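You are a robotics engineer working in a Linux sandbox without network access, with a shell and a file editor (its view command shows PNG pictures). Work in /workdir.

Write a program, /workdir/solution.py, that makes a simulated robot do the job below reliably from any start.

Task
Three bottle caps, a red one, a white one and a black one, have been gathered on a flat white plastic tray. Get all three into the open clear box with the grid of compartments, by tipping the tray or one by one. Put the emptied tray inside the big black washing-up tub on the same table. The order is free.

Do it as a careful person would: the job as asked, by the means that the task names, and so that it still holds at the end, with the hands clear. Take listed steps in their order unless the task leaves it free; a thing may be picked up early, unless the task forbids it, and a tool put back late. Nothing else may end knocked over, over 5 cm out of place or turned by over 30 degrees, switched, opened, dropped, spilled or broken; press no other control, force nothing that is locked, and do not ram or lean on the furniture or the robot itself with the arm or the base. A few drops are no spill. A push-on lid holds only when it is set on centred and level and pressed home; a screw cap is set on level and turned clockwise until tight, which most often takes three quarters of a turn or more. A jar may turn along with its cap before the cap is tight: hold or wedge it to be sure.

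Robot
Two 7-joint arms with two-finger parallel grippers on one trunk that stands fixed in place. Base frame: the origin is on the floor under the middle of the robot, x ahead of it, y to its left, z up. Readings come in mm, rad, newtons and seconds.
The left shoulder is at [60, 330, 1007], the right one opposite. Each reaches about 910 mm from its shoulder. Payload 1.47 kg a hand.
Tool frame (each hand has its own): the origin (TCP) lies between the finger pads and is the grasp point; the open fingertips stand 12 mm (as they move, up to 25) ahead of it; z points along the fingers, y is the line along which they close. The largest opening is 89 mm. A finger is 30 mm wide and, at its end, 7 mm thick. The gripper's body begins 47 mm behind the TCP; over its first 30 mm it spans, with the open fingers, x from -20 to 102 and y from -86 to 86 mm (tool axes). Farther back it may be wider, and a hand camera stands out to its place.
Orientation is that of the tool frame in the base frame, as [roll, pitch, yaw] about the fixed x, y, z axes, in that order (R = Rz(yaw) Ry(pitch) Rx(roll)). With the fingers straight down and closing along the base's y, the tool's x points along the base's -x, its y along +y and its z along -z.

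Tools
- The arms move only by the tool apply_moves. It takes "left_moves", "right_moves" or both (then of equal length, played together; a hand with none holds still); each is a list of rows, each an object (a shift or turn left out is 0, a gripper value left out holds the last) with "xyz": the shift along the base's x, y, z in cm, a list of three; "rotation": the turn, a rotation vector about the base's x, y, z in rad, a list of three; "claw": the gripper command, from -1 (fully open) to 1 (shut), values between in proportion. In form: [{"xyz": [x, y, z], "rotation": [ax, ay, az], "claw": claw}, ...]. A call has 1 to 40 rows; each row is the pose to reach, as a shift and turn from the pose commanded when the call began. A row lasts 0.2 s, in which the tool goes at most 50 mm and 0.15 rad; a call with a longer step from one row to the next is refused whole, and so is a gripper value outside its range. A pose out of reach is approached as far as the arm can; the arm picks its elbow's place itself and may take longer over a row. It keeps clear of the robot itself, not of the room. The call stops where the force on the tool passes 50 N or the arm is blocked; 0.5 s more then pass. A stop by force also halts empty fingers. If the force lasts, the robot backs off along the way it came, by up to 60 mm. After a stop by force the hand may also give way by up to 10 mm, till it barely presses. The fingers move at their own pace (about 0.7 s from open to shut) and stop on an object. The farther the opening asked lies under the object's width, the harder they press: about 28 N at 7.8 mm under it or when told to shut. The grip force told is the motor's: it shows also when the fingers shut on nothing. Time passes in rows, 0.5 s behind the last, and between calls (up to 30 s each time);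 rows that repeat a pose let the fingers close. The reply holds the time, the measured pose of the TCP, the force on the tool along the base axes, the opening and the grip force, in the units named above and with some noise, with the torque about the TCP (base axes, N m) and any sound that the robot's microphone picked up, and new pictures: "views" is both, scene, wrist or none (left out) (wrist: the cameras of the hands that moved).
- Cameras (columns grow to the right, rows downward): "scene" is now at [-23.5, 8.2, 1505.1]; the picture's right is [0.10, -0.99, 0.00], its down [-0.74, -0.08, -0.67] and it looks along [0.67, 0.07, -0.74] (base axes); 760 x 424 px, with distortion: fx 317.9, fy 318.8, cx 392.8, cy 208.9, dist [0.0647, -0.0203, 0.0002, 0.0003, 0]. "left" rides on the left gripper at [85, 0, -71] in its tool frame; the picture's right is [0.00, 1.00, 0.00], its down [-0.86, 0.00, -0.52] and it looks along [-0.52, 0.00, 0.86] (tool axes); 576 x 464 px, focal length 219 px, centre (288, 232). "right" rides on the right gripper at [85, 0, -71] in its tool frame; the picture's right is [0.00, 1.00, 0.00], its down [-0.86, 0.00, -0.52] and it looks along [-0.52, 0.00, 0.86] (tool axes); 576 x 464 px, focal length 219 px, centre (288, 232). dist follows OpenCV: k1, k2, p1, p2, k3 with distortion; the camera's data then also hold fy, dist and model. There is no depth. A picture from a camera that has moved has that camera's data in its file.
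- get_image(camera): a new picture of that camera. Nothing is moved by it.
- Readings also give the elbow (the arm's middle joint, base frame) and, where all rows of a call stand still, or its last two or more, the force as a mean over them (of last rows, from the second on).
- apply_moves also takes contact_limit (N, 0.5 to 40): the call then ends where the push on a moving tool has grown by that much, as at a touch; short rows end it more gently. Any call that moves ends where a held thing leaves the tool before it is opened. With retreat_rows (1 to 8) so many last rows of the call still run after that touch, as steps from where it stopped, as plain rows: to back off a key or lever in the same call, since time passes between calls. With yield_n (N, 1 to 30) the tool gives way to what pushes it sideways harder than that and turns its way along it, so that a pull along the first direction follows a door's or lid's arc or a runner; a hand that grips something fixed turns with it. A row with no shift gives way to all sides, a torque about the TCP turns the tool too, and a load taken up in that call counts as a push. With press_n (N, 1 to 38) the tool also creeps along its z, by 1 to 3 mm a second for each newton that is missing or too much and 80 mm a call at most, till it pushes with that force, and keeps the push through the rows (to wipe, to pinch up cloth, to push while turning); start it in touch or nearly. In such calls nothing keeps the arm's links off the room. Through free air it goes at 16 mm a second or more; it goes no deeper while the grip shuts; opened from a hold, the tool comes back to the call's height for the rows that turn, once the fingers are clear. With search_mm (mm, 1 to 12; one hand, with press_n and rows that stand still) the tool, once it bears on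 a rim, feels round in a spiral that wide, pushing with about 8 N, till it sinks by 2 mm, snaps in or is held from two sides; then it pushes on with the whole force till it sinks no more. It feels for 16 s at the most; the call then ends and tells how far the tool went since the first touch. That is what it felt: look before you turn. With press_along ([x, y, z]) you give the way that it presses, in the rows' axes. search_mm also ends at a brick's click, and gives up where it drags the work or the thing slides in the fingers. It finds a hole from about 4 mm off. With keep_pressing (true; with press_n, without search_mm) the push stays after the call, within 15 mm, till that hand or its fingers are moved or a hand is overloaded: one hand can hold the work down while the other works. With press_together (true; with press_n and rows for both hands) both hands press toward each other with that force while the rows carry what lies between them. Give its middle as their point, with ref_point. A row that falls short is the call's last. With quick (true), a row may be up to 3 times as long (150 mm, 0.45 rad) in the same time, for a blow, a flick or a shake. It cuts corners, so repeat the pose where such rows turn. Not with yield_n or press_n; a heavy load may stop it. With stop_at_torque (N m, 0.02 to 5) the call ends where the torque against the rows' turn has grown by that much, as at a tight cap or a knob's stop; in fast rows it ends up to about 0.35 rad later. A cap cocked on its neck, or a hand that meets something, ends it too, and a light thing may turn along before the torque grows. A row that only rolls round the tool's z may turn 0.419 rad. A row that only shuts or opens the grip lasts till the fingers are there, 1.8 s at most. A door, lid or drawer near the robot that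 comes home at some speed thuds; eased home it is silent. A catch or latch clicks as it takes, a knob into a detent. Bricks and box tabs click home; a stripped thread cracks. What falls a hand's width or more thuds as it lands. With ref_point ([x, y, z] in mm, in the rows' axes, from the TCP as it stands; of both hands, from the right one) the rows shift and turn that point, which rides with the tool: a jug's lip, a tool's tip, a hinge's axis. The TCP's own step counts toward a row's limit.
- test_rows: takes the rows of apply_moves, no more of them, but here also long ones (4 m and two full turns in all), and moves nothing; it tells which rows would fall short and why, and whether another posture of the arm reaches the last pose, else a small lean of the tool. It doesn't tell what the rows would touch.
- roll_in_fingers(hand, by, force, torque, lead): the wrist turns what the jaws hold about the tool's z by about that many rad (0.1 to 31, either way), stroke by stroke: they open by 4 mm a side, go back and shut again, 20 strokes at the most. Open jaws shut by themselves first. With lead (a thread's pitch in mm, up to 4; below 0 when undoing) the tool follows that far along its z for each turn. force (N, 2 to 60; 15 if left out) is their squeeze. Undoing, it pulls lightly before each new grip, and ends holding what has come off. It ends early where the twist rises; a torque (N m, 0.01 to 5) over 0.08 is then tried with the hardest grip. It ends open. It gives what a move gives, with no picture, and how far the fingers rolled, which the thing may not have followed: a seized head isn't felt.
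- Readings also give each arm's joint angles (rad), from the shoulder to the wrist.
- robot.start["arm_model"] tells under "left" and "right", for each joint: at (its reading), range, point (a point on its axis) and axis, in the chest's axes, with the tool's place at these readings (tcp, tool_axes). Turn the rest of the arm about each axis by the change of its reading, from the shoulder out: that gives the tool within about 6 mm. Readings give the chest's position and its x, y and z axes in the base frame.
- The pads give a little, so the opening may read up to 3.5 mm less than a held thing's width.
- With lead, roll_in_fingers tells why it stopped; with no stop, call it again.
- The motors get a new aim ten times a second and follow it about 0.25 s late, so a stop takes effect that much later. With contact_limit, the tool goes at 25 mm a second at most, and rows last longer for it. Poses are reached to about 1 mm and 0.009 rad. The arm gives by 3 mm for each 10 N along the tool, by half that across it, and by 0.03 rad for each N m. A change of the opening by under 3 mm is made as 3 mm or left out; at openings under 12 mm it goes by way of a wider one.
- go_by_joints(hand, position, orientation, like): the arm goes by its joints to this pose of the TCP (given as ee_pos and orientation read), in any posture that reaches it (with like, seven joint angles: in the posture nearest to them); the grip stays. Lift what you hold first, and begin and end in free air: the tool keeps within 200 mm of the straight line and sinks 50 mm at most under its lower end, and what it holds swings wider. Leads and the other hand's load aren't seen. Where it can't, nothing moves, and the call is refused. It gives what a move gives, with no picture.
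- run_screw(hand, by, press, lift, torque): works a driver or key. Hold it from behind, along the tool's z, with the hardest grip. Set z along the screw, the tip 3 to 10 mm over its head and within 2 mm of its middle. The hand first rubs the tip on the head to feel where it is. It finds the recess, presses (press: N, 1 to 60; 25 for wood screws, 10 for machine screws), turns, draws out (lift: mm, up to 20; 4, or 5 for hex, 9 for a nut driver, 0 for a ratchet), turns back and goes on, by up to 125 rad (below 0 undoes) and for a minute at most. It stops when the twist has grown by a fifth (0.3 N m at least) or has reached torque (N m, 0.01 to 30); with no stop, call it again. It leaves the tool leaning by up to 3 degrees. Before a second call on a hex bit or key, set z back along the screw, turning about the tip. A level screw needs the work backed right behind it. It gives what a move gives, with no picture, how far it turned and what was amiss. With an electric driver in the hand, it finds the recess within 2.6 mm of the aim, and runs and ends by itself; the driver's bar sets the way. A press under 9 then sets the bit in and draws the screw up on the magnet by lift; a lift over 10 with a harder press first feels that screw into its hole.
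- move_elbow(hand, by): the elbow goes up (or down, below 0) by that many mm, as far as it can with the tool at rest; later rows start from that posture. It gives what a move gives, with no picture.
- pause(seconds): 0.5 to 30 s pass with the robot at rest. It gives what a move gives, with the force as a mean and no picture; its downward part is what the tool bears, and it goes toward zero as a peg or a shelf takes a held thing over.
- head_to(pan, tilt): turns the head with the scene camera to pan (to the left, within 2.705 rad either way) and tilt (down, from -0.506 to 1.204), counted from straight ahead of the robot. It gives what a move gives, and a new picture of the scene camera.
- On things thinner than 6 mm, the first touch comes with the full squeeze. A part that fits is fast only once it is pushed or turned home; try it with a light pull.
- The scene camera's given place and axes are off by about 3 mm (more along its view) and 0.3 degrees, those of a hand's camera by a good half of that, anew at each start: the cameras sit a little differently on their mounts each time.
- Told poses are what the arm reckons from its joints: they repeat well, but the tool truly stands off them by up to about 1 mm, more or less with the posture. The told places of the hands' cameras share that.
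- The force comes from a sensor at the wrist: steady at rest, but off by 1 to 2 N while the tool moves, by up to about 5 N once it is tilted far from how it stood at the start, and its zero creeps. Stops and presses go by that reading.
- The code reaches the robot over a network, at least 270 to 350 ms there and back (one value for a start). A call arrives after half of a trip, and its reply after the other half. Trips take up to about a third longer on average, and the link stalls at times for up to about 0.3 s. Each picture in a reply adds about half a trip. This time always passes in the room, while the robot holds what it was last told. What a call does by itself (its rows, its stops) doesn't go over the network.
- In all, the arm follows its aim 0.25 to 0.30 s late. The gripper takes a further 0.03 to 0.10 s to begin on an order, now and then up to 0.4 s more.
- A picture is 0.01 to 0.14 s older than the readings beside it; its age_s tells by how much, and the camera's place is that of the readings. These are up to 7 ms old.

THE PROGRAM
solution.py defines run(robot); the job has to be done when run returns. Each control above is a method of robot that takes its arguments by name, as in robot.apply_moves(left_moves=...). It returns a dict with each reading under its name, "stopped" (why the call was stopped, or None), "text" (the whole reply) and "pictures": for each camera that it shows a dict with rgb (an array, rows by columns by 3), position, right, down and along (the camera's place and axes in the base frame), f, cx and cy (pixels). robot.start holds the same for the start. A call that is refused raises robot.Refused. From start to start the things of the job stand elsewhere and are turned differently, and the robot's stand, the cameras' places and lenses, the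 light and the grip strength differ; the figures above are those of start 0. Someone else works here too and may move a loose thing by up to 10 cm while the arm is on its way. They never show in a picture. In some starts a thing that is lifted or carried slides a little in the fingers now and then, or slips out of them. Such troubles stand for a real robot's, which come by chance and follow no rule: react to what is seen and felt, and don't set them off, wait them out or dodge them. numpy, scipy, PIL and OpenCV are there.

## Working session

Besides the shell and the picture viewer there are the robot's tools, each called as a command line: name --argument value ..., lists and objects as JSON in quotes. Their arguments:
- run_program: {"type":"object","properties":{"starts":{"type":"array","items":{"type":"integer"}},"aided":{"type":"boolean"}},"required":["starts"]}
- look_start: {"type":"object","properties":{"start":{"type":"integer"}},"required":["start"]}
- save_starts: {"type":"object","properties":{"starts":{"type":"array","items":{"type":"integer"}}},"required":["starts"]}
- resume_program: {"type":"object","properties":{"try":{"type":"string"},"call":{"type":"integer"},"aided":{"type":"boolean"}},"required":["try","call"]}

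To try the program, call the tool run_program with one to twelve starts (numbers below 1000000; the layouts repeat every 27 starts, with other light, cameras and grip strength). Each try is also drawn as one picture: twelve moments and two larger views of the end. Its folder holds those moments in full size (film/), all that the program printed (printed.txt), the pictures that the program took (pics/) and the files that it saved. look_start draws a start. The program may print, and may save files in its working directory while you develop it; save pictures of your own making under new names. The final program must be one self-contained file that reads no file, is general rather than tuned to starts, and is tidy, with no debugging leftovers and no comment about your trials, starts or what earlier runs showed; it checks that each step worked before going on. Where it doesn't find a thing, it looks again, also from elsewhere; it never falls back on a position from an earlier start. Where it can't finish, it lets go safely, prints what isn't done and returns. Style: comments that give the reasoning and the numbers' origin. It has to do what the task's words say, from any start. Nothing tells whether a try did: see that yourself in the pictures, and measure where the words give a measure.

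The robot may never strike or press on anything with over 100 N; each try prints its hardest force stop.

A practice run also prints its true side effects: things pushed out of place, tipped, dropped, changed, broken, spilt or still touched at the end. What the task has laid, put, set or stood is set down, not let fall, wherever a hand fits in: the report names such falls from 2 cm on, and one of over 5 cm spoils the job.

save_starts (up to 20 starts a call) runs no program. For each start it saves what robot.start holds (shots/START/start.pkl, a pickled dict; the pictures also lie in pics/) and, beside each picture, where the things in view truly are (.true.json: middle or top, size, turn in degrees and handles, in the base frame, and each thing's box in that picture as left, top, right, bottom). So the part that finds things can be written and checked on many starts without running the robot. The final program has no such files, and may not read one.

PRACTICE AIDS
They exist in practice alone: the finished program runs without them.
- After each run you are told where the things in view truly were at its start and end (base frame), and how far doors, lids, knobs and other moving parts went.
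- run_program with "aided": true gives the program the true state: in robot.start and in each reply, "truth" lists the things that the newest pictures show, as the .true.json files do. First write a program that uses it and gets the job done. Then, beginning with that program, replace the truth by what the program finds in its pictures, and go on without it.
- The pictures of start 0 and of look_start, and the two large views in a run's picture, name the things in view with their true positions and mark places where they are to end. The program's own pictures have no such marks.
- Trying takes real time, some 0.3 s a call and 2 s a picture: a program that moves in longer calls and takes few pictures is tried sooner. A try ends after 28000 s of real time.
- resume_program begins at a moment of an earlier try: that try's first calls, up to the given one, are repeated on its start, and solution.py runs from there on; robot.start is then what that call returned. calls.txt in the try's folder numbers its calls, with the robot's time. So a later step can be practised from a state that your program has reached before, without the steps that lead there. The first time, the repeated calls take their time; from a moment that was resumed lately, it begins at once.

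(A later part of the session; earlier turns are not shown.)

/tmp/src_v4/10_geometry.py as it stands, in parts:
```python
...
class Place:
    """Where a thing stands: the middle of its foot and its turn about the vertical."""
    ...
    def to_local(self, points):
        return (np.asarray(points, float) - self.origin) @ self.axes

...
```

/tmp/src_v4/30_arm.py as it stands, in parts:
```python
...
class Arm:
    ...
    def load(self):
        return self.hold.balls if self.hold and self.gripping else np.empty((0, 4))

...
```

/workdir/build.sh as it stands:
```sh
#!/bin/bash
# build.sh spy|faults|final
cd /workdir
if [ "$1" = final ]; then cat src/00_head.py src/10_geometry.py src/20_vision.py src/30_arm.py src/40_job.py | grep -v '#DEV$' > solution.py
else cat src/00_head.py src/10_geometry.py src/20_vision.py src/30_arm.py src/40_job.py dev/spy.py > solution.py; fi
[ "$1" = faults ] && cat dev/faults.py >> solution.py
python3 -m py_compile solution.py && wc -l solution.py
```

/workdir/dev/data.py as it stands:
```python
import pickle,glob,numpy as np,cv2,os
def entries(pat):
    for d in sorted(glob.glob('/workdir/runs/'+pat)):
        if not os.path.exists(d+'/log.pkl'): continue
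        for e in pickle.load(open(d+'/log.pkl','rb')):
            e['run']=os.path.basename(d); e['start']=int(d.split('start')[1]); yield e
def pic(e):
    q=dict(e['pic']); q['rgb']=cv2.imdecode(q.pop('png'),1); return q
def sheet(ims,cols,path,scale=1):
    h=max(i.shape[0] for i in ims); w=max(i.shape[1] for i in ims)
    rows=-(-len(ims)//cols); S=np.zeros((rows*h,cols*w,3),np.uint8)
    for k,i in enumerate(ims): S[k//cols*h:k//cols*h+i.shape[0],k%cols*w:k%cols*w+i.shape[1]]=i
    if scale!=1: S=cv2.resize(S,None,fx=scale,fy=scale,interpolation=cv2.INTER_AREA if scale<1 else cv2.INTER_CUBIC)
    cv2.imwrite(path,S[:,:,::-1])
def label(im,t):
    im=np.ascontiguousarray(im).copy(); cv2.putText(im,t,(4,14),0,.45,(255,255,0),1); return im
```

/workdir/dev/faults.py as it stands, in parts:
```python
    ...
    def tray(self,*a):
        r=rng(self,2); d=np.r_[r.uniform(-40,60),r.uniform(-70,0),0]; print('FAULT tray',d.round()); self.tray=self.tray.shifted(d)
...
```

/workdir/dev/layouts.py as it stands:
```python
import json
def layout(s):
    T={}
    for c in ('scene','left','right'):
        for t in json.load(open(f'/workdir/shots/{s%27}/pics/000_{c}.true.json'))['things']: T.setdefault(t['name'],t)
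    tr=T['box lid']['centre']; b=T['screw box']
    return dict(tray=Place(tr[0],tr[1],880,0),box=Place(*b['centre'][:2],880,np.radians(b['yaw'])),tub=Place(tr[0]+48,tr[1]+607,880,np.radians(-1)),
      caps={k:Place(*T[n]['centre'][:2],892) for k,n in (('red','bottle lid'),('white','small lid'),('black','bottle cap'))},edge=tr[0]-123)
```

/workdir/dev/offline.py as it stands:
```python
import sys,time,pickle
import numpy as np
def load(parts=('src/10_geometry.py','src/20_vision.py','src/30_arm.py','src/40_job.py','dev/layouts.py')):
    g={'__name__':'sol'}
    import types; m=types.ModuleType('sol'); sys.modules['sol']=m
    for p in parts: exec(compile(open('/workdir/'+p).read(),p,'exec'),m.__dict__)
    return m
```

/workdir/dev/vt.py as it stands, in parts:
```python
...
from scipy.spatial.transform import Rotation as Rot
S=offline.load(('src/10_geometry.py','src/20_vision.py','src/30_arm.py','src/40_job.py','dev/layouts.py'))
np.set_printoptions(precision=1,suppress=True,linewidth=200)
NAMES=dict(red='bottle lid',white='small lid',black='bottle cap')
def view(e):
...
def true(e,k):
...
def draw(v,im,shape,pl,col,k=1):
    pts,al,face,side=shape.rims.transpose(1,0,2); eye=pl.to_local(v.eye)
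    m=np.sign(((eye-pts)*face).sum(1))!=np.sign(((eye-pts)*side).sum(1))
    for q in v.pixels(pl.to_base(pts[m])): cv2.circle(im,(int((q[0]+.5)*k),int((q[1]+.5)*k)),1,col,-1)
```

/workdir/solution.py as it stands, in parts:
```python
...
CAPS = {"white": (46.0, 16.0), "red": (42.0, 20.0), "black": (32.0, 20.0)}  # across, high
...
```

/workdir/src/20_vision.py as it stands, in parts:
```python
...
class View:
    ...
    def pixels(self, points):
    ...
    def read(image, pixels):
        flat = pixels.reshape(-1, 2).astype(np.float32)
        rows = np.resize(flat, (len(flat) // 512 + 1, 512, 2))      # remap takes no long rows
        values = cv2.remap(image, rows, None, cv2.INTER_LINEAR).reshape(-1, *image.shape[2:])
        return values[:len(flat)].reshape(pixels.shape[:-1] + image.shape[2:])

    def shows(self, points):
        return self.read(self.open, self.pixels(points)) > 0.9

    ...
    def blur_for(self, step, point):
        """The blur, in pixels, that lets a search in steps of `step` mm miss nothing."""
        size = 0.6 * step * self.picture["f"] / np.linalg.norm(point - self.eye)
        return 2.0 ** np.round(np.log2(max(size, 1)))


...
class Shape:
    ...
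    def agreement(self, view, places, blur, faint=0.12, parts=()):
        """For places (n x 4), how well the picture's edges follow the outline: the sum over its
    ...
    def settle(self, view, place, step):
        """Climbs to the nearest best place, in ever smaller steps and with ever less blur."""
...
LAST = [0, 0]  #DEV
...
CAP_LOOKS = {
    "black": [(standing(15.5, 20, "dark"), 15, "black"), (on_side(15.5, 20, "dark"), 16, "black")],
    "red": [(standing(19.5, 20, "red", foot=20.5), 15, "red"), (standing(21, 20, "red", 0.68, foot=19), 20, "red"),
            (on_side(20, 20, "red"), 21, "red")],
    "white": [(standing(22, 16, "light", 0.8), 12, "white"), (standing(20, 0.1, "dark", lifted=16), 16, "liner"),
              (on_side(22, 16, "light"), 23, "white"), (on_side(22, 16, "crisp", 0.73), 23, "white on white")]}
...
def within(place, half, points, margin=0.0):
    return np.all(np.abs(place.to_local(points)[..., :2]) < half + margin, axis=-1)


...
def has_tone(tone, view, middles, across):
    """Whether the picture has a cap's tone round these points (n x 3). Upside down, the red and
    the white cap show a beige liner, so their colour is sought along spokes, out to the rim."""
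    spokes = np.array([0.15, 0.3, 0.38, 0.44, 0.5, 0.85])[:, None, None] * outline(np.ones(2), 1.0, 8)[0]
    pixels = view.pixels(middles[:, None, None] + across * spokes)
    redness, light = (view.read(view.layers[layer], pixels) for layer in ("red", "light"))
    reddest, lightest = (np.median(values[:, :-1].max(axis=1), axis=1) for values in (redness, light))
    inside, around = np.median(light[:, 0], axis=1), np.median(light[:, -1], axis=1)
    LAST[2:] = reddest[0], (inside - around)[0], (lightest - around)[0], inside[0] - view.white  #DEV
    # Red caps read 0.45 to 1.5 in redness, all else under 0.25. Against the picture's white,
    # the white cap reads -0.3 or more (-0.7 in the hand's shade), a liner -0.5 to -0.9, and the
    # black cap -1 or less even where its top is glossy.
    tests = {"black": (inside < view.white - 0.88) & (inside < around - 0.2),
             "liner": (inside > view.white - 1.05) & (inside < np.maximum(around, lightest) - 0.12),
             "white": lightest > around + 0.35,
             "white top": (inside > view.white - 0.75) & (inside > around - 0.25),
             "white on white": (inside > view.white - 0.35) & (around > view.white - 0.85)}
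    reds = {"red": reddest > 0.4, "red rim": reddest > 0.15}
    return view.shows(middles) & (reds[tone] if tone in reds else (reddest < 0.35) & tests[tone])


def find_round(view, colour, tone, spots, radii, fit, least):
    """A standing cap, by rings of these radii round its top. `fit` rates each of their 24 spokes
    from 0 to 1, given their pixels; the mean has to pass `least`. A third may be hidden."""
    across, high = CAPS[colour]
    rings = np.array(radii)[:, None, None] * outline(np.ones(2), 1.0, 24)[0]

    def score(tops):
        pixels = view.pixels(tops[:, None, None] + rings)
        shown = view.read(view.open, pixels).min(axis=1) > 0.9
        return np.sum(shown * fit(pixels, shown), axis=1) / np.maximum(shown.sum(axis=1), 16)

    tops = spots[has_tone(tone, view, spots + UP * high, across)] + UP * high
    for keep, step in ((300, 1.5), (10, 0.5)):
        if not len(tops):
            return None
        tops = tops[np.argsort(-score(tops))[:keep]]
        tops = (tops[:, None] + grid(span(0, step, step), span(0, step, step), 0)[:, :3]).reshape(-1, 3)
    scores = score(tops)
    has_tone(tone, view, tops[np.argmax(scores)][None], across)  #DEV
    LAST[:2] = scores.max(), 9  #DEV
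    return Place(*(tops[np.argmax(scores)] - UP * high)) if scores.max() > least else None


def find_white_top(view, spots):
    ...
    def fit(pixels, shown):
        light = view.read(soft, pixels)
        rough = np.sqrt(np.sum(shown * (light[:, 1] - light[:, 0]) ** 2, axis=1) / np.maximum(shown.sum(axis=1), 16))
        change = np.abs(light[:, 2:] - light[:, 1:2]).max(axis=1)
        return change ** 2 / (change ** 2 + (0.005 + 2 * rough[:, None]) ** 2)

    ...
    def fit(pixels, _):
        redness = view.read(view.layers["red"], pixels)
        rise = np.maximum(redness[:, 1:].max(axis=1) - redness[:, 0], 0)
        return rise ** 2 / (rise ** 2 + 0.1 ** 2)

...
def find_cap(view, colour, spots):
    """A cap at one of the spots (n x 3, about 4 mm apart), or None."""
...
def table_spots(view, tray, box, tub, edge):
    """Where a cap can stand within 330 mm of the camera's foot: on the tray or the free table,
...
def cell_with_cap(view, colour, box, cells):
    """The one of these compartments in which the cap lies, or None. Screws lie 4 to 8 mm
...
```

View /tmp/o.png

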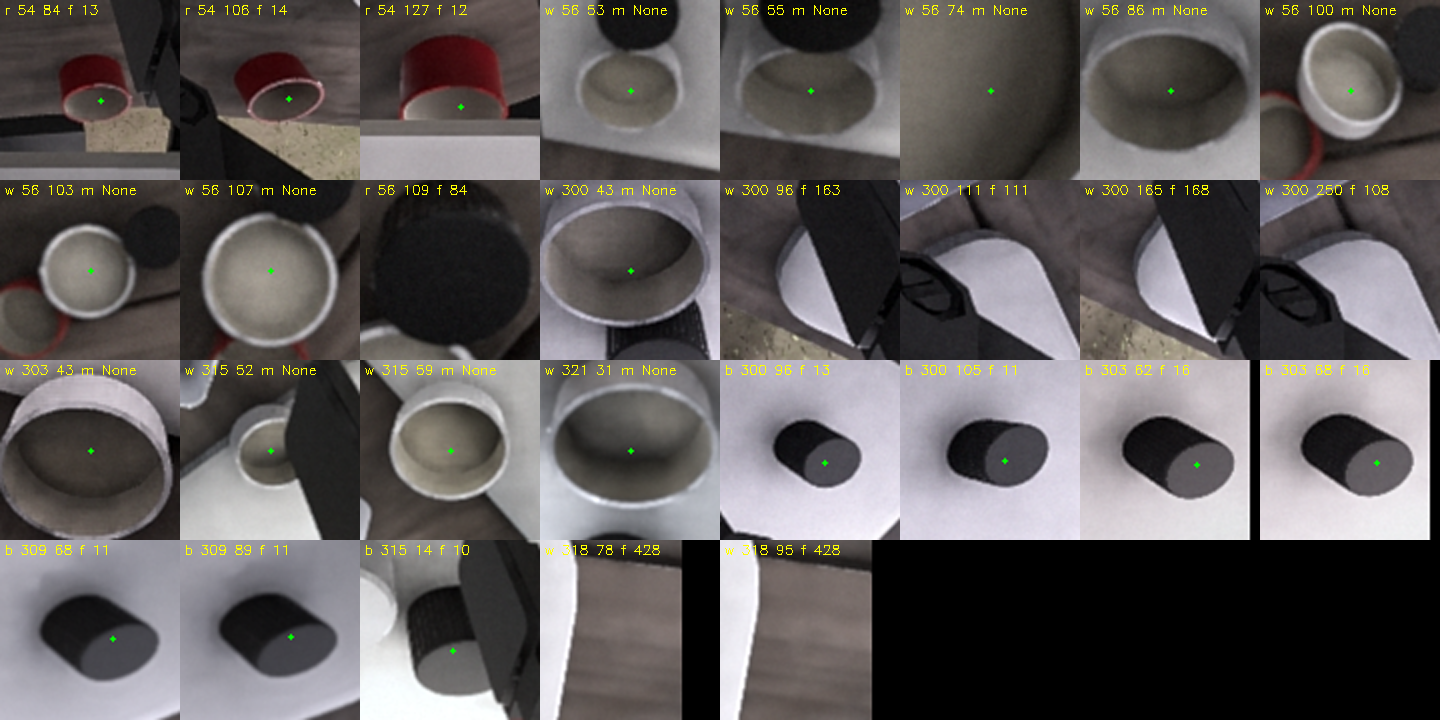

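```bash
cd /workdir; python3 - <<'E'
p='src/20_vision.py'; s=open(p).read()
old='''    reds = {"red": reddest > 0.4, "red rim": reddest > 0.15}
'''
new='''    reds = {"red": reddest > 0.4, "red rim": reddest > np.median(redness[:, -1], axis=1) + 0.12}
'''
assert old in s; s=s.replace(old,new); open(p,'w').write(s)
E
cat > /tmp/f4.py <<'E'
import sys; sys.path.insert(0,'/workdir/dev')
from vt import *
R=pickle.load(open('/tmp/R.pkl','rb')); cache={}
def get(r):
    if r[6] not in cache: cache[r[6]]={e['n']:e for e in entries(r[6]) if e['cam']=='right'}
    return cache[r[6]][r[5]]
for r in R:
    if r[0]=='red' and r[3][0]=='top' and r[2]!='miss':
        e=get(r); v=view(e); tray,box,tub,edge=(true(e,k) for k in('tray','box','tub','edge'))
        a=S.cell_with_cap(v,'red',box,list(range(6))) if r[1]=='cell' else S.find_cap(v,'red',S.table_spots(v,tray,box,tub,edge))
        if a is None or r[2]!='ok': print(r[1],r[2],r[4],r[5],a is not None,round(r[3][1],2))
    if r[0]=='white' and r[4]==56 and r[5] in(100,103,107):
        e=get(r); v=view(e); tray,box,tub,edge=(true(e,k) for k in('tray','box','tub','edge')); b=true(e,'white')
        sp=S.table_spots(v,tray,box,tub,edge); print(r[6],r[5],b.origin,tray.origin,box.origin,edge.x,np.linalg.norm(sp-b.origin,axis=1).min())
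        S.DEBUG=r[5]==103; S.find_cap(v,'white',sp); S.DEBUG=False
E
python3 /tmp/f4.py
```

```text
table180 false 54 84 True 0.83
table180 false 54 106 True 0.77
table180 false 54 127 True 0.62
014_start56 100 [ 726. -434.  875.] [ 610. -270.  880.] [655.  -4. 880.] 487.0 5.249761899362682
014_start56 103 [ 726. -434.  875.] [ 610. -270.  880.] [655.  -4. 880.] 487.0 5.200961449578329
    [ 729.7 -429.4  880.     0. ] 0.5 1.0 0.095 True
    [ 696.7 -333.4  892.     0. ] 0.47 0.59 0.04 True
    [ 552.7 -348.9  892.     0. ] 0.34 0.96 -0.057 False
    [ 693.7 -341.9  892.     0. ] 0.48 0.53 0.045 False
    [ 697.7 -320.4  892.     0. ] 0.33 0.75 -0.056 True
    [ 696.7 -226.4  892.     0. ] 0.33 1.0 -0.073 True
    [ 611.2 -349.4  892.     0. ] 0.4 0.55 -0.001 True
    [ 702.2 -375.9  880.     0. ] 0.33 0.78 -0.058 True
    [ 813.7 -679.9  880.     0. ] 0.39 1.0 -0.005 True
    [ 691.7 -179.4  892.     0. ] 0.27 1.0 -0.126 False
    [ 688.7 -163.9  880.     0. ] 0.32 1.0 -0.084 True
    [ 624.7 -633.9  880.     0. ] 0.32 1.0 -0.078 True
    [ 623.7 -162.4  880.     0. ] 0.4 0.81 -0.002 True
    [ 538.7 -439.4  880.     0. ] 0.28 1.0 -0.119 True
    [ 528.7 -382.4  880.     0. ] 0.32 0.95 -0.075 True
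    [ 782.7 -727.4  880.     0. ] 0.28 1.0 -0.115 True
    [ 729.2 -428.4  880.     3.1] 0.6 1.0 0.2 True
    [ 724.7 -430.4  880.     0.6] 0.57 1.0 0.173 True
    [ 721.7 -433.9  880.     1.3] 0.54 1.0 0.141 True
    [ 733.2 -442.9  880.     0.6] 0.43 1.0 0.034 True
    [ 734.2 -427.9  880.     2.5] 0.42 1.0 0.022 True
    [ 729.2 -428.9  880.     0. ] 0.59 1.0 0.189 True
    [ 706.7 -346.9  892.     1.2] 0.59 0.7 0.133 True
    [ 711.2 -333.9  892.     1.4] 0.46 0.96 0.054 True
    [ 573.2 -348.9  892.     1. ] 0.51 0.88 0.096 False
    [ 571.7 -355.4  892.     0.2] 0.49 0.9 0.079 True
    [ 713.7 -253.9  880.     1.6] 0.44 1.0 0.037 True
    [ 713.7 -293.9  880.     1.5] 0.4 1.0 0.001 True
    [ 696.2 -245.9  892.     0. ] 0.48 1.0 0.077 True
    [ 706.7 -255.4  892.     1.2] 0.48 1.0 0.078 True
    [ 581.7 -732.9  880.     1.4] 0.47 1.0 0.07 True
    [ 563.2 -349.4  892.     0.9] 0.38 0.72 -0.016 True
014_start56 107 [ 726. -434.  875.] [ 610. -270.  880.] [655.  -4. 880.] 487.0 5.47083174663596
table180 false 56 109 False 0.66
tray90 false? 59 64 True 0.79
tray90 false? 59 66 True 0.71
tray90 false? 59 105 False 0.64
tray90 false? 59 111 True 0.7
```

```bash
cd /workdir; cat > /tmp/f5.py <<'E'
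import sys; sys.path.insert(0,'/workdir/dev')
from vt import *
for e in entries('014_start56'):
    if e['n']==103 and e['cam']=='right':
        v=view(e); im=v.picture['rgb'].copy(); print(e['truth'][NAMES['white']],v.eye)
        im=cv2.resize(im,None,fx=2,fy=2,interpolation=cv2.INTER_CUBIC)
        draw(v,im,S.CAP_LOOKS['white'][0][0],S.Place(726,-434,880),(0,255,0),2)
        cv2.imwrite('/tmp/o.png',im[150:650,300:900,::-1])
E
python3 /tmp/f5.py
```

```text
{'name': 'small lid', 'centre': [726.0, -434.0, 897.0], 'size': [46.0, 46.0, 16.0], 'yaw': 162.0, 'tilt': 152, 'foot_top_z': [875.0, 919.0]} [ 765.7 -495.4 1119.1]
```

View /tmp/o.png

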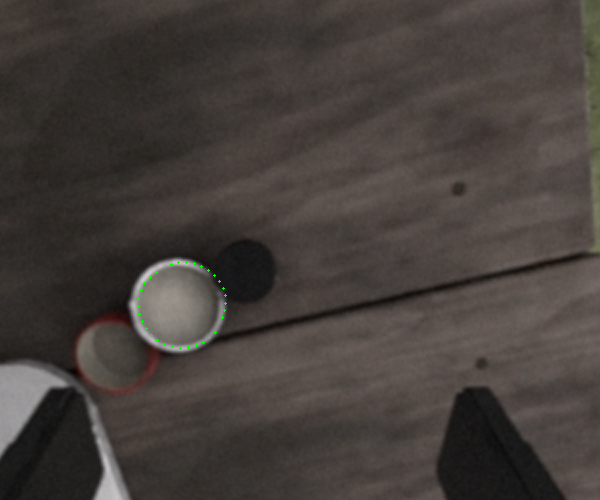

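```bash
cd /workdir; python3 - <<'E'
p='src/20_vision.py'; s=open(p).read()
old='''        rough = np.sqrt(np.sum(shown * (light[:, 1] - light[:, 0]) ** 2, axis=1) / np.maximum(shown.sum(axis=1), 16))
'''
new='''        rough = np.sqrt(mean_shown((light[:, 1] - light[:, 0]) ** 2, shown))
'''
assert old in s; s=s.replace(old,new)
old=s[s.index('def find_round'):s.index('    across, high = CAPS[colour]\n    rings')]
new='''def mean_shown(values, shown):
    """The mean over those of 24 spokes that show; if over a third are hidden, it falls."""
    return np.sum(shown * values, axis=1) / np.maximum(shown.sum(axis=1), 16)


def find_round(view, colour, tone, spots, radii, fit, least):
    """A standing cap, by rings of these radii round its top. `fit` rates each of their 24 spokes
    from 0 to 1, given their pixels; the mean has to pass `least`."""
'''
s=s.replace(old,new)
old='''        return np.sum(shown * fit(pixels, shown), axis=1) / np.maximum(shown.sum(axis=1), 16)
'''
new='''        return mean_shown(fit(pixels, shown), shown)
'''
assert old in s; s=s.replace(old,new)
open(p,'w').write(s)
E
./build.sh final; awk 'length>115' solution.py; cp solution.py /tmp/final_v5.py; ./build.sh spy; cat dev/drops.py >> solution.py; python3 -m py_compile solution.py
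```

```text
1596 solution.py
1652 solution.py
```

run_program --starts '[312,309,300,301,305,308,314,320]' --aided true

```text
start 312: the program ran to its end; ended at 286 s after 158 calls; force stops 0; side effects: none; picture: runs/034_start312/film.png
truly, at the start (base frame, mm): bottle lid middle [718.0, -391.0, 902.0], turned -139.0 degrees; screw box middle [763.0, -90.0, 899.0], turned 34.0 degrees; small lid middle [611.0, -380.0, 900.0], turned -88.0 degrees; bottle cap middle [700.0, -320.0, 902.0], turned -90.0 degrees; box lid middle [660.0, -320.0, 886.0], turned -90.0 degrees; screw box latch middle [712.0, -14.0, 1085.0], turned to 62.0 degrees (shut 0.0, open 100.0)
truly, at the end (base frame, mm): bottle lid middle [781.0, -108.0, 898.0], turned -101.0 degrees; screw box middle [763.0, -90.0, 899.0], turned 34.0 degrees; small lid middle [723.0, -159.0, 893.0], turned -57.0 degrees; bottle cap middle [834.0, -73.0, 898.0], turned 99.0 degrees; box lid middle [706.0, 319.0, 890.0], turned 2.0 degrees; wash tub top [708.0, 287.0, 884.0], turned -91.0 degrees
truly, parts that move: screw box latch turns from 0 (shut) to 100 (open) degrees: 62 at the start, 62 to 62 on the way, 62 at the end; screw box lid turns from 0 (shut) to 100 (open) degrees: 96 at the start, 96 to 96 on the way, 96 at the end; left stove knob turns from 0 (shut) to 160 (open) degrees: 0 at the start, 0 to 0 on the way, 0 at the end; right stove knob turns from 0 (shut) to 160 (open) degrees: 0 at the start, 0 to 0 on the way, 0 at the end; left wind shield turns from 0 (shut) to 100 (open) degrees: 92 at the start, 92 to 92 on the way, 92 at the end
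DROPPED at [ 634. -323.  992.]
DROPPED at [ 729. -313.  988.]
DROPPED at [ 740. -237.  978.]
Done: the caps are in the box, the tray is in the tub.
cpu 32

start 309: the program ran to its end; ended at 312 s after 169 calls; force stops 0; side effects: none; picture: runs/034_start309/film.png
truly, at the start (base frame, mm): bottle lid middle [638.0, -329.0, 902.0], turned -104.0 degrees; screw box middle [745.0, -121.0, 899.0], turned -123.0 degrees; small lid middle [640.0, -431.0, 900.0], turned 54.0 degrees; bottle cap middle [750.0, -370.0, 902.0], turned -90.0 degrees; box lid middle [710.0, -370.0, 886.0], turned -90.0 degrees; washing-up tub middle [758.0, 237.0, 947.0], turned -91.0 degrees; screw box latch middle [822.0, -171.0, 1085.0], turned to 62.0 degrees (shut 0.0, open 100.0)
truly, at the end (base frame, mm): bottle lid middle [712.0, -111.0, 898.0], turned -119.0 degrees; screw box middle [745.0, -121.0, 899.0], turned -123.0 degrees; small lid middle [678.0, -173.0, 895.0], turned 120.0 degrees; bottle cap middle [760.0, -66.0, 900.0], turned -2.0 degrees; box lid middle [756.0, 269.0, 890.0], turned 2.0 degrees; wash tub top [758.0, 238.0, 884.0], turned -91.0 degrees
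truly, parts that move: screw box latch turns from 0 (shut) to 100 (open) degrees: 62 at the start, 62 to 62 on the way, 62 at the end; screw box lid turns from 0 (shut) to 100 (open) degrees: 96 at the start, 96 to 96 on the way, 96 at the end; left stove knob turns from 0 (shut) to 160 (open) degrees: 0 at the start, 0 to 0 on the way, 0 at the end; right stove knob turns from 0 (shut) to 160 (open) degrees: 0 at the start, 0 to 0 on the way, 0 at the end
DROPPED at [ 639. -380.  989.]
DROPPED at [ 667. -202.  996.]
DROPPED at [ 720. -324. 1003.]
Done: the caps are in the box, the tray is in the tub.
cpu 36

start 300: the program ran to its end; ended at 340 s after 180 calls; force stops 0; side effects: none; picture: runs/034_start300/film.png
truly, at the start (base frame, mm): bottle lid middle [583.0, -207.0, 902.0], turned 57.0 degrees; screw box middle [699.0, 6.0, 899.0], turned -90.0 degrees; small lid middle [559.0, -304.0, 900.0], turned -43.0 degrees; bottle cap middle [650.0, -270.0, 902.0], turned -90.0 degrees; box lid middle [610.0, -270.0, 886.0], turned -90.0 degrees; screw box latch middle [791.0, 7.0, 1085.0], turned to 62.0 degrees (shut 0.0, open 100.0)
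truly, at the end (base frame, mm): bottle lid middle [670.0, 11.0, 903.0], turned 157.0 degrees; screw box middle [699.0, 6.0, 899.0], turned -90.0 degrees; small lid middle [663.0, -60.0, 892.0], turned 106.0 degrees; bottle cap middle [675.0, 60.0, 897.0], turned -69.0 degrees; box lid middle [657.0, 370.0, 890.0], turned 0.0 degrees; wash tub top [661.0, 340.0, 884.0], turned -91.0 degrees
truly, parts that move: screw box latch turns from 0 (shut) to 100 (open) degrees: 62 at the start, 62 to 62 on the way, 62 at the end; screw box lid turns from 0 (shut) to 100 (open) degrees: 96 at the start, 96 to 96 on the way, 96 at the end; left stove knob turns from 0 (shut) to 160 (open) degrees: 0 at the start, 0 to 0 on the way, 0 at the end; igniter button slides from 0 (shut) to 5 (open) mm: -0 at the start, -0 to -0 on the way, -0 at the end; right stove knob turns from 0 (shut) to 160 (open) degrees: 0 at the start, 0 to 0 on the way, 0 at the end
the white cap is not where it was
DROPPED at [ 641. -180.  984.]
DROPPED at [ 602. -122.  982.]
DROPPED at [ 652. -157.  979.]
the black cap is not seen in its compartment
Done: the caps are in the box, the tray is in the tub.
cpu 39

start 301: the program ran to its end; ended at 363 s after 195 calls; force stops 0; side effects: none; picture: runs/034_start301/film.png
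truly, at the start (base frame, mm): bottle lid middle [593.0, -149.0, 902.0], turned 2.0 degrees; screw box middle [652.0, 37.0, 899.0], turned 120.0 degrees; small lid middle [664.0, -292.0, 900.0], turned 103.0 degrees; bottle cap middle [650.0, -220.0, 902.0], turned -90.0 degrees; box lid middle [610.0, -220.0, 886.0], turned -90.0 degrees; screw box latch middle [572.0, -9.0, 1085.0], turned to 62.0 degrees (shut 0.0, open 100.0); screw box lid middle [574.0, -8.0, 991.0], turned to 96.0 degrees (shut 0.0, open 100.0)
truly, at the end (base frame, mm): bottle lid middle [642.0, 114.0, 902.0], turned 80.0 degrees; screw box middle [652.0, 37.0, 899.0], turned 120.0 degrees; small lid middle [720.0, -17.0, 899.0], turned -8.0 degrees; bottle cap middle [676.0, 46.0, 900.0], turned -159.0 degrees; box lid middle [655.0, 419.0, 890.0], turned 0.0 degrees; wash tub top [659.0, 389.0, 884.0], turned -91.0 degrees
truly, parts that move: screw box latch turns from 0 (shut) to 100 (open) degrees: 62 at the start, 62 to 62 on the way, 62 at the end; screw box lid turns from 0 (shut) to 100 (open) degrees: 96 at the start, 96 to 96 on the way, 96 at the end; left stove knob turns from 0 (shut) to 160 (open) degrees: 0 at the start, 0 to 0 on the way, 0 at the end; igniter button slides from 0 (shut) to 5 (open) mm: -0 at the start, -0 to -0 on the way, -0 at the end; right stove knob turns from 0 (shut) to 160 (open) degrees: 0 at the start, 0 to 0 on the way, 0 at the end; left wind shield turns from 0 (shut) to 100 (open) degrees: 92 at the start, 92 to 92 on the way, 92 at the end
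DROPPED at [ 706. -199.  987.]
the white cap is not where it was
the white cap is not seen in its compartment
DROPPED at [ 657. -169. 1047.]
DROPPED at [ 726. -147. 1046.]
Done: the caps are in the box, the tray is in the tub.
cpu 54

start 305: the program ran to its end; ended at 294 s after 158 calls; force stops 0; side effects: none; picture: runs/034_start305/film.png
truly, at the start (base frame, mm): bottle lid middle [537.0, -268.0, 902.0], turned -179.0 degrees; screw box middle [684.0, -90.0, 899.0], turned -6.0 degrees; small lid middle [662.0, -374.0, 900.0], turned 173.0 degrees; bottle cap middle [650.0, -320.0, 902.0], turned -90.0 degrees; box lid middle [610.0, -320.0, 886.0], turned -90.0 degrees; wash tub top [658.0, 287.0, 884.0], turned -91.0 degrees; screw box lid middle [694.0, 0.0, 991.0], turned to 96.0 degrees (shut 0.0, open 100.0)
truly, at the end (base frame, mm): bottle lid middle [609.0, -115.0, 896.0], turned 160.0 degrees; screw box middle [684.0, -90.0, 899.0], turned -6.0 degrees; small lid middle [681.0, -124.0, 892.0], turned 92.0 degrees; bottle cap middle [749.0, -123.0, 897.0], turned 68.0 degrees; box lid middle [660.0, 321.0, 890.0], turned 1.0 degrees; wash tub top [661.0, 290.0, 884.0], turned -91.0 degrees
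truly, parts that move: screw box lid turns from 0 (shut) to 100 (open) degrees: 96 at the start, 96 to 96 on the way, 96 at the end; screw box latch turns from 0 (shut) to 100 (open) degrees: 62 at the start, 62 to 62 on the way, 62 at the end; left stove knob turns from 0 (shut) to 160 (open) degrees: 0 at the start, 0 to 0 on the way, 0 at the end; igniter button slides from 0 (shut) to 5 (open) mm: -0 at the start, -0 to -0 on the way, -0 at the end; right stove knob turns from 0 (shut) to 160 (open) degrees: 0 at the start, 0 to 0 on the way, 0 at the end; left wind shield turns from 0 (shut) to 100 (open) degrees: 92 at the start, 92 to 92 on the way, 92 at the end
DROPPED at [ 661. -305.  986.]
DROPPED at [ 568. -216.  982.]
DROPPED at [ 673. -262.  979.]
Done: the caps are in the box, the tray is in the tub.
cpu 33

start 308: the program ran to its end; ended at 696 s after 355 calls; force stops 0; side effects: none; picture: runs/034_start308/film.png
truly, at the start (base frame, mm): bottle lid middle [508.0, -363.0, 902.0], turned 55.0 degrees; screw box middle [674.0, -194.0, 899.0], turned 98.0 degrees; small lid middle [569.0, -481.0, 900.0], turned 22.0 degrees; bottle cap middle [600.0, -420.0, 902.0], turned -90.0 degrees; box lid middle [560.0, -420.0, 886.0], turned -90.0 degrees; screw box latch middle [583.0, -206.0, 1085.0], turned to 62.0 degrees (shut 0.0, open 100.0); screw box lid middle [585.0, -206.0, 991.0], turned to 96.0 degrees (shut 0.0, open 100.0); washing-up tub middle [608.0, 187.0, 947.0], turned -91.0 degrees
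truly, at the end (base frame, mm): bottle lid middle [711.0, -186.0, 896.0], turned 50.0 degrees; screw box middle [674.0, -194.0, 899.0], turned 98.0 degrees; small lid middle [696.0, -120.0, 901.0], turned 14.0 degrees; bottle cap middle [705.0, -247.0, 896.0], turned -75.0 degrees; box lid middle [613.0, 231.0, 890.0], turned -1.0 degrees; wash tub top [617.0, 201.0, 884.0], turned -92.0 degrees; jar lid middle [505.0, 606.0, 928.0], turned -90.0 degrees; glass jar middle [555.0, 534.0, 928.0], turned -77.0 degrees; short jar middle [539.0, 606.0, 927.0], turned -90.0 degrees; drinking glass middle [534.0, 668.0, 938.0], turned -95.0 degrees; small jar middle [599.0, 463.0, 936.0], turned -80.0 degrees; jar spatula middle [573.0, 438.0, 898.0], turned -66.0 degrees; screw box latch middle [583.0, -206.0, 1085.0], turned to 62.0 degrees (shut 0.0, open 100.0)
truly, parts that move: screw box latch turns from 0 (shut) to 100 (open) degrees: 62 at the start, 62 to 62 on the way, 62 at the end; screw box lid turns from 0 (shut) to 100 (open) degrees: 96 at the start, 96 to 96 on the way, 96 at the end; left stove knob turns from 0 (shut) to 160 (open) degrees: 0 at the start, 0 to 0 on the way, 0 at the end; igniter button slides from 0 (shut) to 5 (open) mm: -0 at the start, -0 to -0 on the way, -0 at the end; right stove knob turns from 0 (shut) to 160 (open) degrees: 0 at the start, 0 to 0 on the way, 0 at the end; left wind shield turns from 0 (shut) to 100 (open) degrees: 92 at the start, 92 to 92 on the way, 92 at the end
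the white cap is not where it was
DROPPED at [ 638. -394.  993.]
the white cap is not seen in its compartment
the white cap is not where it was
the white cap is not seen in its compartment
DROPPED at [ 550. -411. 1023.]
the black cap is not where it was
the white cap is not where it was
Done: the caps are in the box, the tray is in the tub.
cpu 166

start 314: the program ran to its end; ended at 305 s after 159 calls; force stops 0; side effects: none; picture: runs/034_start314/film.png
truly, at the start (base frame, mm): bottle lid middle [539.0, -329.0, 902.0], turned 41.0 degrees; screw box middle [688.0, -167.0, 899.0], turned -7.0 degrees; small lid middle [594.0, -433.0, 900.0], turned -97.0 degrees; bottle cap middle [650.0, -370.0, 902.0], turned -90.0 degrees; box lid middle [610.0, -370.0, 886.0], turned -90.0 degrees; screw box latch middle [698.0, -76.0, 1085.0], turned to 62.0 degrees (shut 0.0, open 100.0); screw box lid middle [698.0, -77.0, 991.0], turned to 96.0 degrees (shut 0.0, open 100.0)
truly, at the end (base frame, mm): bottle lid middle [613.0, -196.0, 903.0], turned -150.0 degrees; screw box middle [688.0, -167.0, 899.0], turned -7.0 degrees; small lid middle [695.0, -191.0, 895.0], turned -109.0 degrees; bottle cap middle [751.0, -203.0, 897.0], turned -94.0 degrees; box lid middle [656.0, 269.0, 890.0], turned 0.0 degrees; wash tub top [660.0, 238.0, 884.0], turned -91.0 degrees; jar lid middle [555.0, 656.0, 928.0], turned -90.0 degrees
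truly, parts that move: screw box latch turns from 0 (shut) to 100 (open) degrees: 62 at the start, 62 to 62 on the way, 62 at the end; screw box lid turns from 0 (shut) to 100 (open) degrees: 96 at the start, 96 to 96 on the way, 96 at the end; left stove knob turns from 0 (shut) to 160 (open) degrees: 0 at the start, 0 to 0 on the way, 0 at the end; igniter button slides from 0 (shut) to 5 (open) mm: -0 at the start, -0 to -0 on the way, -0 at the end; right stove knob turns from 0 (shut) to 160 (open) degrees: 0 at the start, 0 to 0 on the way, 0 at the end; left wind shield turns from 0 (shut) to 100 (open) degrees: 92 at the start, 92 to 92 on the way, 92 at the end
DROPPED at [ 634. -341.  986.]
DROPPED at [ 617. -194.  974.]
DROPPED at [ 721. -259.  976.]
Done: the caps are in the box, the tray is in the tub.
cpu 33

start 320: the program ran to its end; ended at 462 s after 236 calls; force stops 0; side effects: none; picture: runs/034_start320/film.png
truly, at the start (base frame, mm): bottle lid middle [594.0, -233.0, 902.0], turned 159.0 degrees; screw box middle [678.0, -33.0, 899.0], turned -164.0 degrees; small lid middle [619.0, -318.0, 900.0], turned 112.0 degrees; bottle cap middle [700.0, -270.0, 902.0], turned -90.0 degrees; box lid middle [660.0, -270.0, 886.0], turned -90.0 degrees; screw box latch middle [703.0, -121.0, 1085.0], turned to 62.0 degrees (shut 0.0, open 100.0); screw box lid middle [703.0, -120.0, 991.0], turned to 96.0 degrees (shut 0.0, open 100.0)
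truly, at the end (base frame, mm): bottle lid middle [667.0, 1.0, 896.0], turned 159.0 degrees; screw box middle [678.0, -33.0, 899.0], turned -164.0 degrees; small lid middle [596.0, -16.0, 901.0], turned 33.0 degrees; bottle cap middle [759.0, 6.0, 894.0], turned -178.0 degrees; box lid middle [705.0, 367.0, 890.0], turned 1.0 degrees; wash tub top [708.0, 337.0, 884.0], turned -91.0 degrees
truly, parts that move: screw box latch turns from 0 (shut) to 100 (open) degrees: 62 at the start, 62 to 62 on the way, 62 at the end; screw box lid turns from 0 (shut) to 100 (open) degrees: 96 at the start, 96 to 96 on the way, 96 at the end; left stove knob turns from 0 (shut) to 160 (open) degrees: 0 at the start, 0 to 0 on the way, 0 at the end; igniter button slides from 0 (shut) to 5 (open) mm: -0 at the start, -0 to -0 on the way, -0 at the end; right stove knob turns from 0 (shut) to 160 (open) degrees: 0 at the start, 0 to 0 on the way, 0 at the end
the white cap is not where it was
DROPPED at [ 641. -252. 1145.]
the white cap is not seen in its compartment
the white cap is not where it was
DROPPED at [ 608. -242. 1034.]
DROPPED at [ 686. -213. 1096.]
Done: the caps are in the box, the tray is in the tub.
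cpu 91
```

```bash
cd /workdir; ./build.sh final
```

```text
1596 solution.py
```

```bash
cd /workdir; cat > /tmp/f6.py <<'E'
import sys; sys.path.insert(0,'/workdir/dev')
from vt import *
ims=[]; c='white'
for e in entries('03[34]*'):
    if e['cam']!='right' or NAMES[c] not in e['fresh'] or 'screw box' not in e['truth'] or e['rd']['right_grasp_force']>5: continue
    if e['why'][0]!='put_cap' and e['why'][1]!='note_in_box': continue
    box=true(e,'box'); b=true(e,c); v=view(e); T=e['truth'][NAMES[c]]
    if T.get('tilt',0)<60 or not S.within(box,S.BOX_HALF,b.origin) or not v.shows(b.origin+[0,0,15]): continue
    k=int(np.argmin(np.abs(S.CELLS-box.to_local(b.origin)[:2]).max(1)))
    if np.linalg.norm((v.pixels(b.origin)-[288,230]))>110: continue
    a=S.cell_with_cap(v,c,box,[k])
    S.has_tone('liner',v,np.array(T['centre'])[None]+[0,0,8],46); t=np.round(S.LAST[2:],2)
    res=[]
    for shape,mid,tone in S.CAP_LOOKS[c][:2]:
        pl=shape.settle(v,np.r_[b.x,b.y,887,0],4.); f,sh,n=shape.agreement(v,pl[None],v.blur_for(2.5,pl[:3])); res.append(round(float(f[0]/max(sh[0],1)),2))
    print(e['run'],e['n'],e['why'][0],a,T['tilt'],T['centre'][2],t.tolist(),res)
    x,y=v.pixels(b.origin+[0,0,15]).astype(int); im=np.pad(v.picture['rgb'],((60,60),(60,60),(0,0)))[y:y+120,x:x+120]
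    ims.append(label(cv2.resize(im,None,fx=1.5,fy=1.5,interpolation=cv2.INTER_CUBIC),f"{e['run'][-3:]} {e['n']} {a}"))
sheet(ims,8,'/tmp/o.png')
for e in entries('034_start308'):
    if e['why'][0] in('take_cap','put_cap'): print(e['n'],e['why'][0],np.round(e['rd']['right_ee_pos']),round(e['rd']['right_width']),[(k[0],e['truth'][NAMES[k]]['centre'][:2],e['truth'][NAMES[k]]['tilt']) for k in NAMES])
E
python3 /tmp/f6.py
```

```text
033_start300 54 put_cap 2 157 900.0 [0.07000000029802322, -0.8299999833106995, -0.03999999910593033, -1.090000033378601] [0.4, 0.76]
033_start300 91 put_cap None 157 900.0 [0.07999999821186066, -0.5600000023841858, -0.10999999940395355, -0.7699999809265137] [0.38, 0.62]
033_start300 160 put_cap None 157 900.0 [0.05999999865889549, -0.23000000417232513, 0.1599999964237213, -0.8100000023841858] [0.51, 0.65]
033_start300 180 look_down_at None 157 900.0 [0.07000000029802322, -0.6000000238418579, 0.05000000074505806, -0.8199999928474426] [0.41, 0.87]
033_start300 189 look_down_at 2 157 900.0 [0.07999999821186066, -0.5400000214576721, 0.03999999910593033, -0.75] [0.4, 0.76]
033_start300 217 look_down_at 2 157 900.0 [0.07000000029802322, -0.5099999904632568, 0.009999999776482582, -0.7099999785423279] [0.41, 0.87]
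033_start300 247 look_down_at 2 157 900.0 [0.07000000029802322, -0.550000011920929, 0.019999999552965164, -0.7599999904632568] [0.42, 0.92]
033_start300 256 look_down_at 2 157 900.0 [0.07000000029802322, -0.5400000214576721, 0.05999999865889549, -0.7200000286102295] [0.37, 0.91]
033_start300 290 look_down_at 2 157 900.0 [0.07999999821186066, -0.6700000166893005, 0.07999999821186066, -0.9200000166893005] [0.47, 0.85]
033_start303 54 put_cap 2 173 900.0 [0.14000000059604645, 0.1899999976158142, 0.8199999928474426, -0.8600000143051147] [0.68, 0.92]
033_start303 62 look_down_at 2 173 900.0 [0.14000000059604645, 0.14000000059604645, 0.7200000286102295, -0.800000011920929] [0.61, 0.97]
033_start303 68 look_down_at 2 173 900.0 [0.14000000059604645, 0.10999999940395355, 0.6899999976158142, -0.7900000214576721] [0.57, 0.97]
033_start303 104 put_cap 2 173 900.0 [0.14000000059604645, -0.0, 0.6600000262260437, -0.75] [0.68, 0.95]
033_start315 73 put_cap 0 180 901.0 [0.10999999940395355, -0.6100000143051147, -0.03999999910593033, -0.75] [0.43, 0.92]
033_start315 113 put_cap 0 180 901.0 [0.10999999940395355, -0.5799999833106995, 0.10999999940395355, -0.7900000214576721] [0.54, 0.94]
033_start321 44 put_cap 2 164 901.0 [0.05000000074505806, -0.4399999976158142, -0.15000000596046448, -0.6200000047683716] [0.14, 0.88]
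033_start321 92 put_cap 2 164 901.0 [0.05999999865889549, -0.46000000834465027, -0.14000000059604645, -0.699999988079071] [0.14, 0.76]
034_start301 52 put_cap None 160 899.0 [0.07000000029802322, -0.5400000214576721, 0.4099999964237213, -1.0299999713897705] [0.47, 0.82]
034_start301 62 look_down_at 0 160 899.0 [0.09000000357627869, -0.4699999988079071, 0.0, -0.8899999856948853] [0.22, 0.82]
034_start301 144 put_cap None 160 899.0 [0.05999999865889549, -0.23000000417232513, 0.44999998807907104, -0.9800000190734863] [0.53, 0.66]
034_start308 58 put_cap None 155 901.0 [0.07000000029802322, -0.5799999833106995, -0.10999999940395355, -0.6299999952316284] [0.47, 0.59]
034_start308 91 look_down_at 2 155 901.0 [0.05999999865889549, -0.44999998807907104, 0.10999999940395355, -0.6899999976158142] [0.18, 0.84]
034_start308 180 put_cap None 155 901.0 [0.07999999821186066, -0.6100000143051147, -0.07999999821186066, -0.75] [0.39, 0.64]
034_start308 302 look_down_at 2 155 901.0 [0.07000000029802322, -0.36000001430511475, 0.25, -0.6899999976158142] [0.2, 0.88]
034_start320 60 put_cap None 164 901.0 [0.11999999731779099, -0.8100000023841858, 0.009999999776482582, -1.1399999856948853] [0.62, 0.31]
034_start320 103 look_down_at 2 164 901.0 [0.12999999523162842, -0.6299999952316284, 0.07999999821186066, -1.0099999904632568] [0.07, 0.94]
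034_start320 144 put_cap 2 164 901.0 [0.11999999731779099, -0.7799999713897705, -0.029999999329447746, -1.149999976158142] [0.23, 0.76]
12 take_cap [ 570. -482.  979.] 68 [('r', [508.0, -363.0], 0), ('w', [537.0, -441.0], 0), ('b', [600.0, -420.0], 0)]
21 take_cap [ 536. -441.  978.] 68 [('r', [508.0, -363.0], 0), ('w', [537.0, -441.0], 0), ('b', [600.0, -420.0], 0)]
25 take_cap [ 536. -439.  922.] 68 [('r', [508.0, -363.0], 0), ('w', [537.0, -441.0], 0), ('b', [600.0, -420.0], 0)]
42 take_cap [ 593. -340.  980.] 58 [('r', [508.0, -363.0], 0), ('w', [600.0, -335.0], 180), ('b', [600.0, -420.0], 0)]
45 take_cap [ 593. -341.  922.] 58 [('r', [508.0, -363.0], 0), ('w', [600.0, -335.0], 180), ('b', [600.0, -420.0], 0)]
58 put_cap [ 698. -127.  976.] 50 [('r', [508.0, -363.0], 0), ('w', [696.0, -120.0], 155), ('b', [600.0, -420.0], 0)]
73 take_cap [ 598. -416.  979.] 68 [('r', [508.0, -363.0], 0), ('w', [696.0, -120.0], 155), ('b', [600.0, -420.0], 0)]
122 take_cap [ 601. -416.  978.] 68 [('r', [508.0, -363.0], 0), ('w', [696.0, -120.0], 155), ('b', [600.0, -420.0], 0)]
125 take_cap [ 600. -415.  921.] 68 [('r', [508.0, -363.0], 0), ('w', [696.0, -120.0], 155), ('b', [600.0, -420.0], 0)]
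138 put_cap [ 717. -260.  974.] 50 [('r', [508.0, -363.0], 0), ('w', [696.0, -120.0], 155), ('b', [705.0, -247.0], 10)]
146 take_cap [ 505. -366.  980.] 64 [('r', [508.0, -363.0], 0), ('w', [696.0, -120.0], 155), ('b', [705.0, -247.0], 10)]
149 take_cap [ 508. -363.  922.] 64 [('r', [508.0, -363.0], 0), ('w', [696.0, -120.0], 155), ('b', [705.0, -247.0], 10)]
163 take_cap [ 547. -364.  979.] 64 [('r', [548.0, -363.0], 0), ('w', [696.0, -120.0], 155), ('b', [705.0, -247.0], 10)]
166 take_cap [ 548. -363.  921.] 64 [('r', [548.0, -363.0], 0), ('w', [696.0, -120.0], 155), ('b', [705.0, -247.0], 10)]
180 put_cap [ 707. -190.  975.] 46 [('r', [711.0, -186.0], 5), ('w', [696.0, -120.0], 155), ('b', [705.0, -247.0], 10)]
186 take_cap [ 602. -420.  981.] 54 [('r', [711.0, -186.0], 5), ('w', [696.0, -120.0], 155), ('b', [705.0, -247.0], 10)]
287 take_cap [ 647. -404.  979.] 68 [('r', [711.0, -186.0], 5), ('w', [696.0, -120.0], 155), ('b', [705.0, -247.0], 10)]
```

View /tmp/o.png

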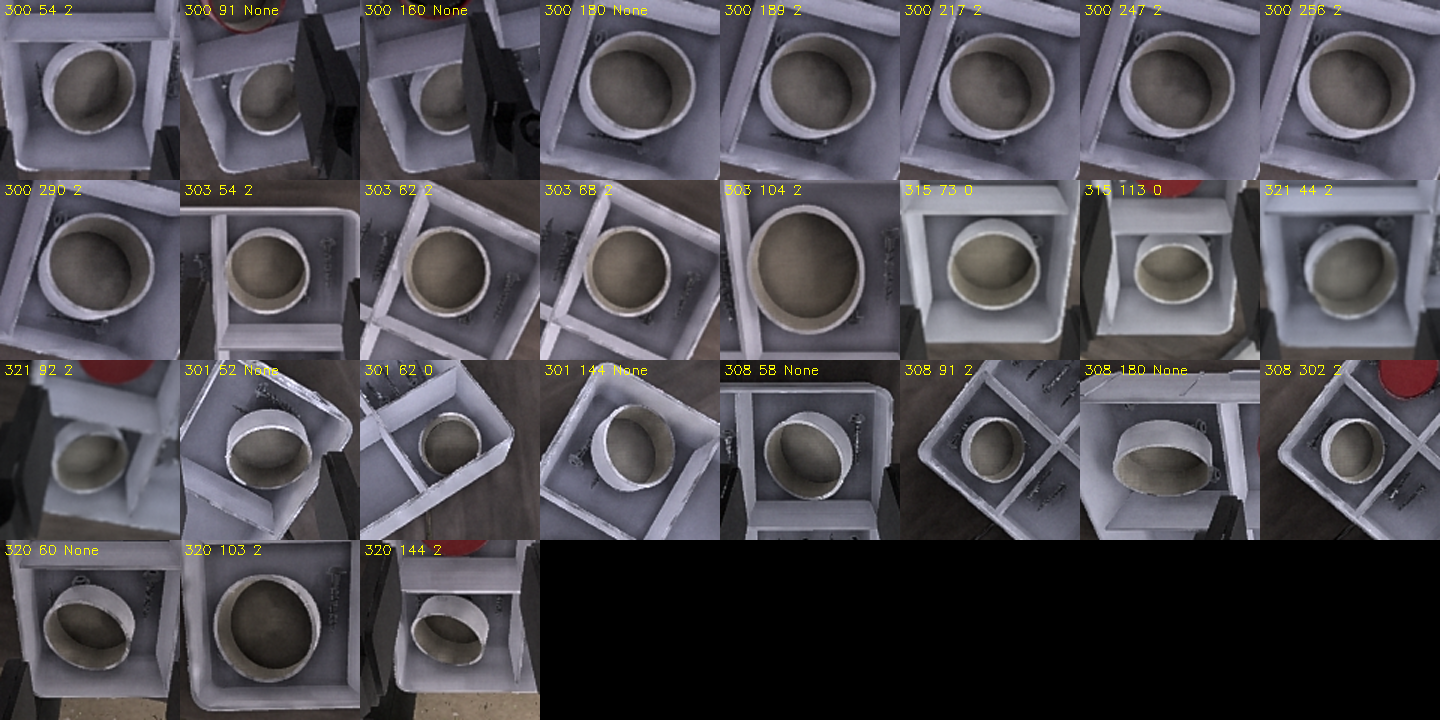

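```bash
cd /workdir && cmp solution.py /tmp/final_v5.py && echo same && wc -l solution.py && ls runs | tail -5
```

```text
same
1596 solution.py
034_start308
034_start309
034_start312
034_start314
034_start320
```

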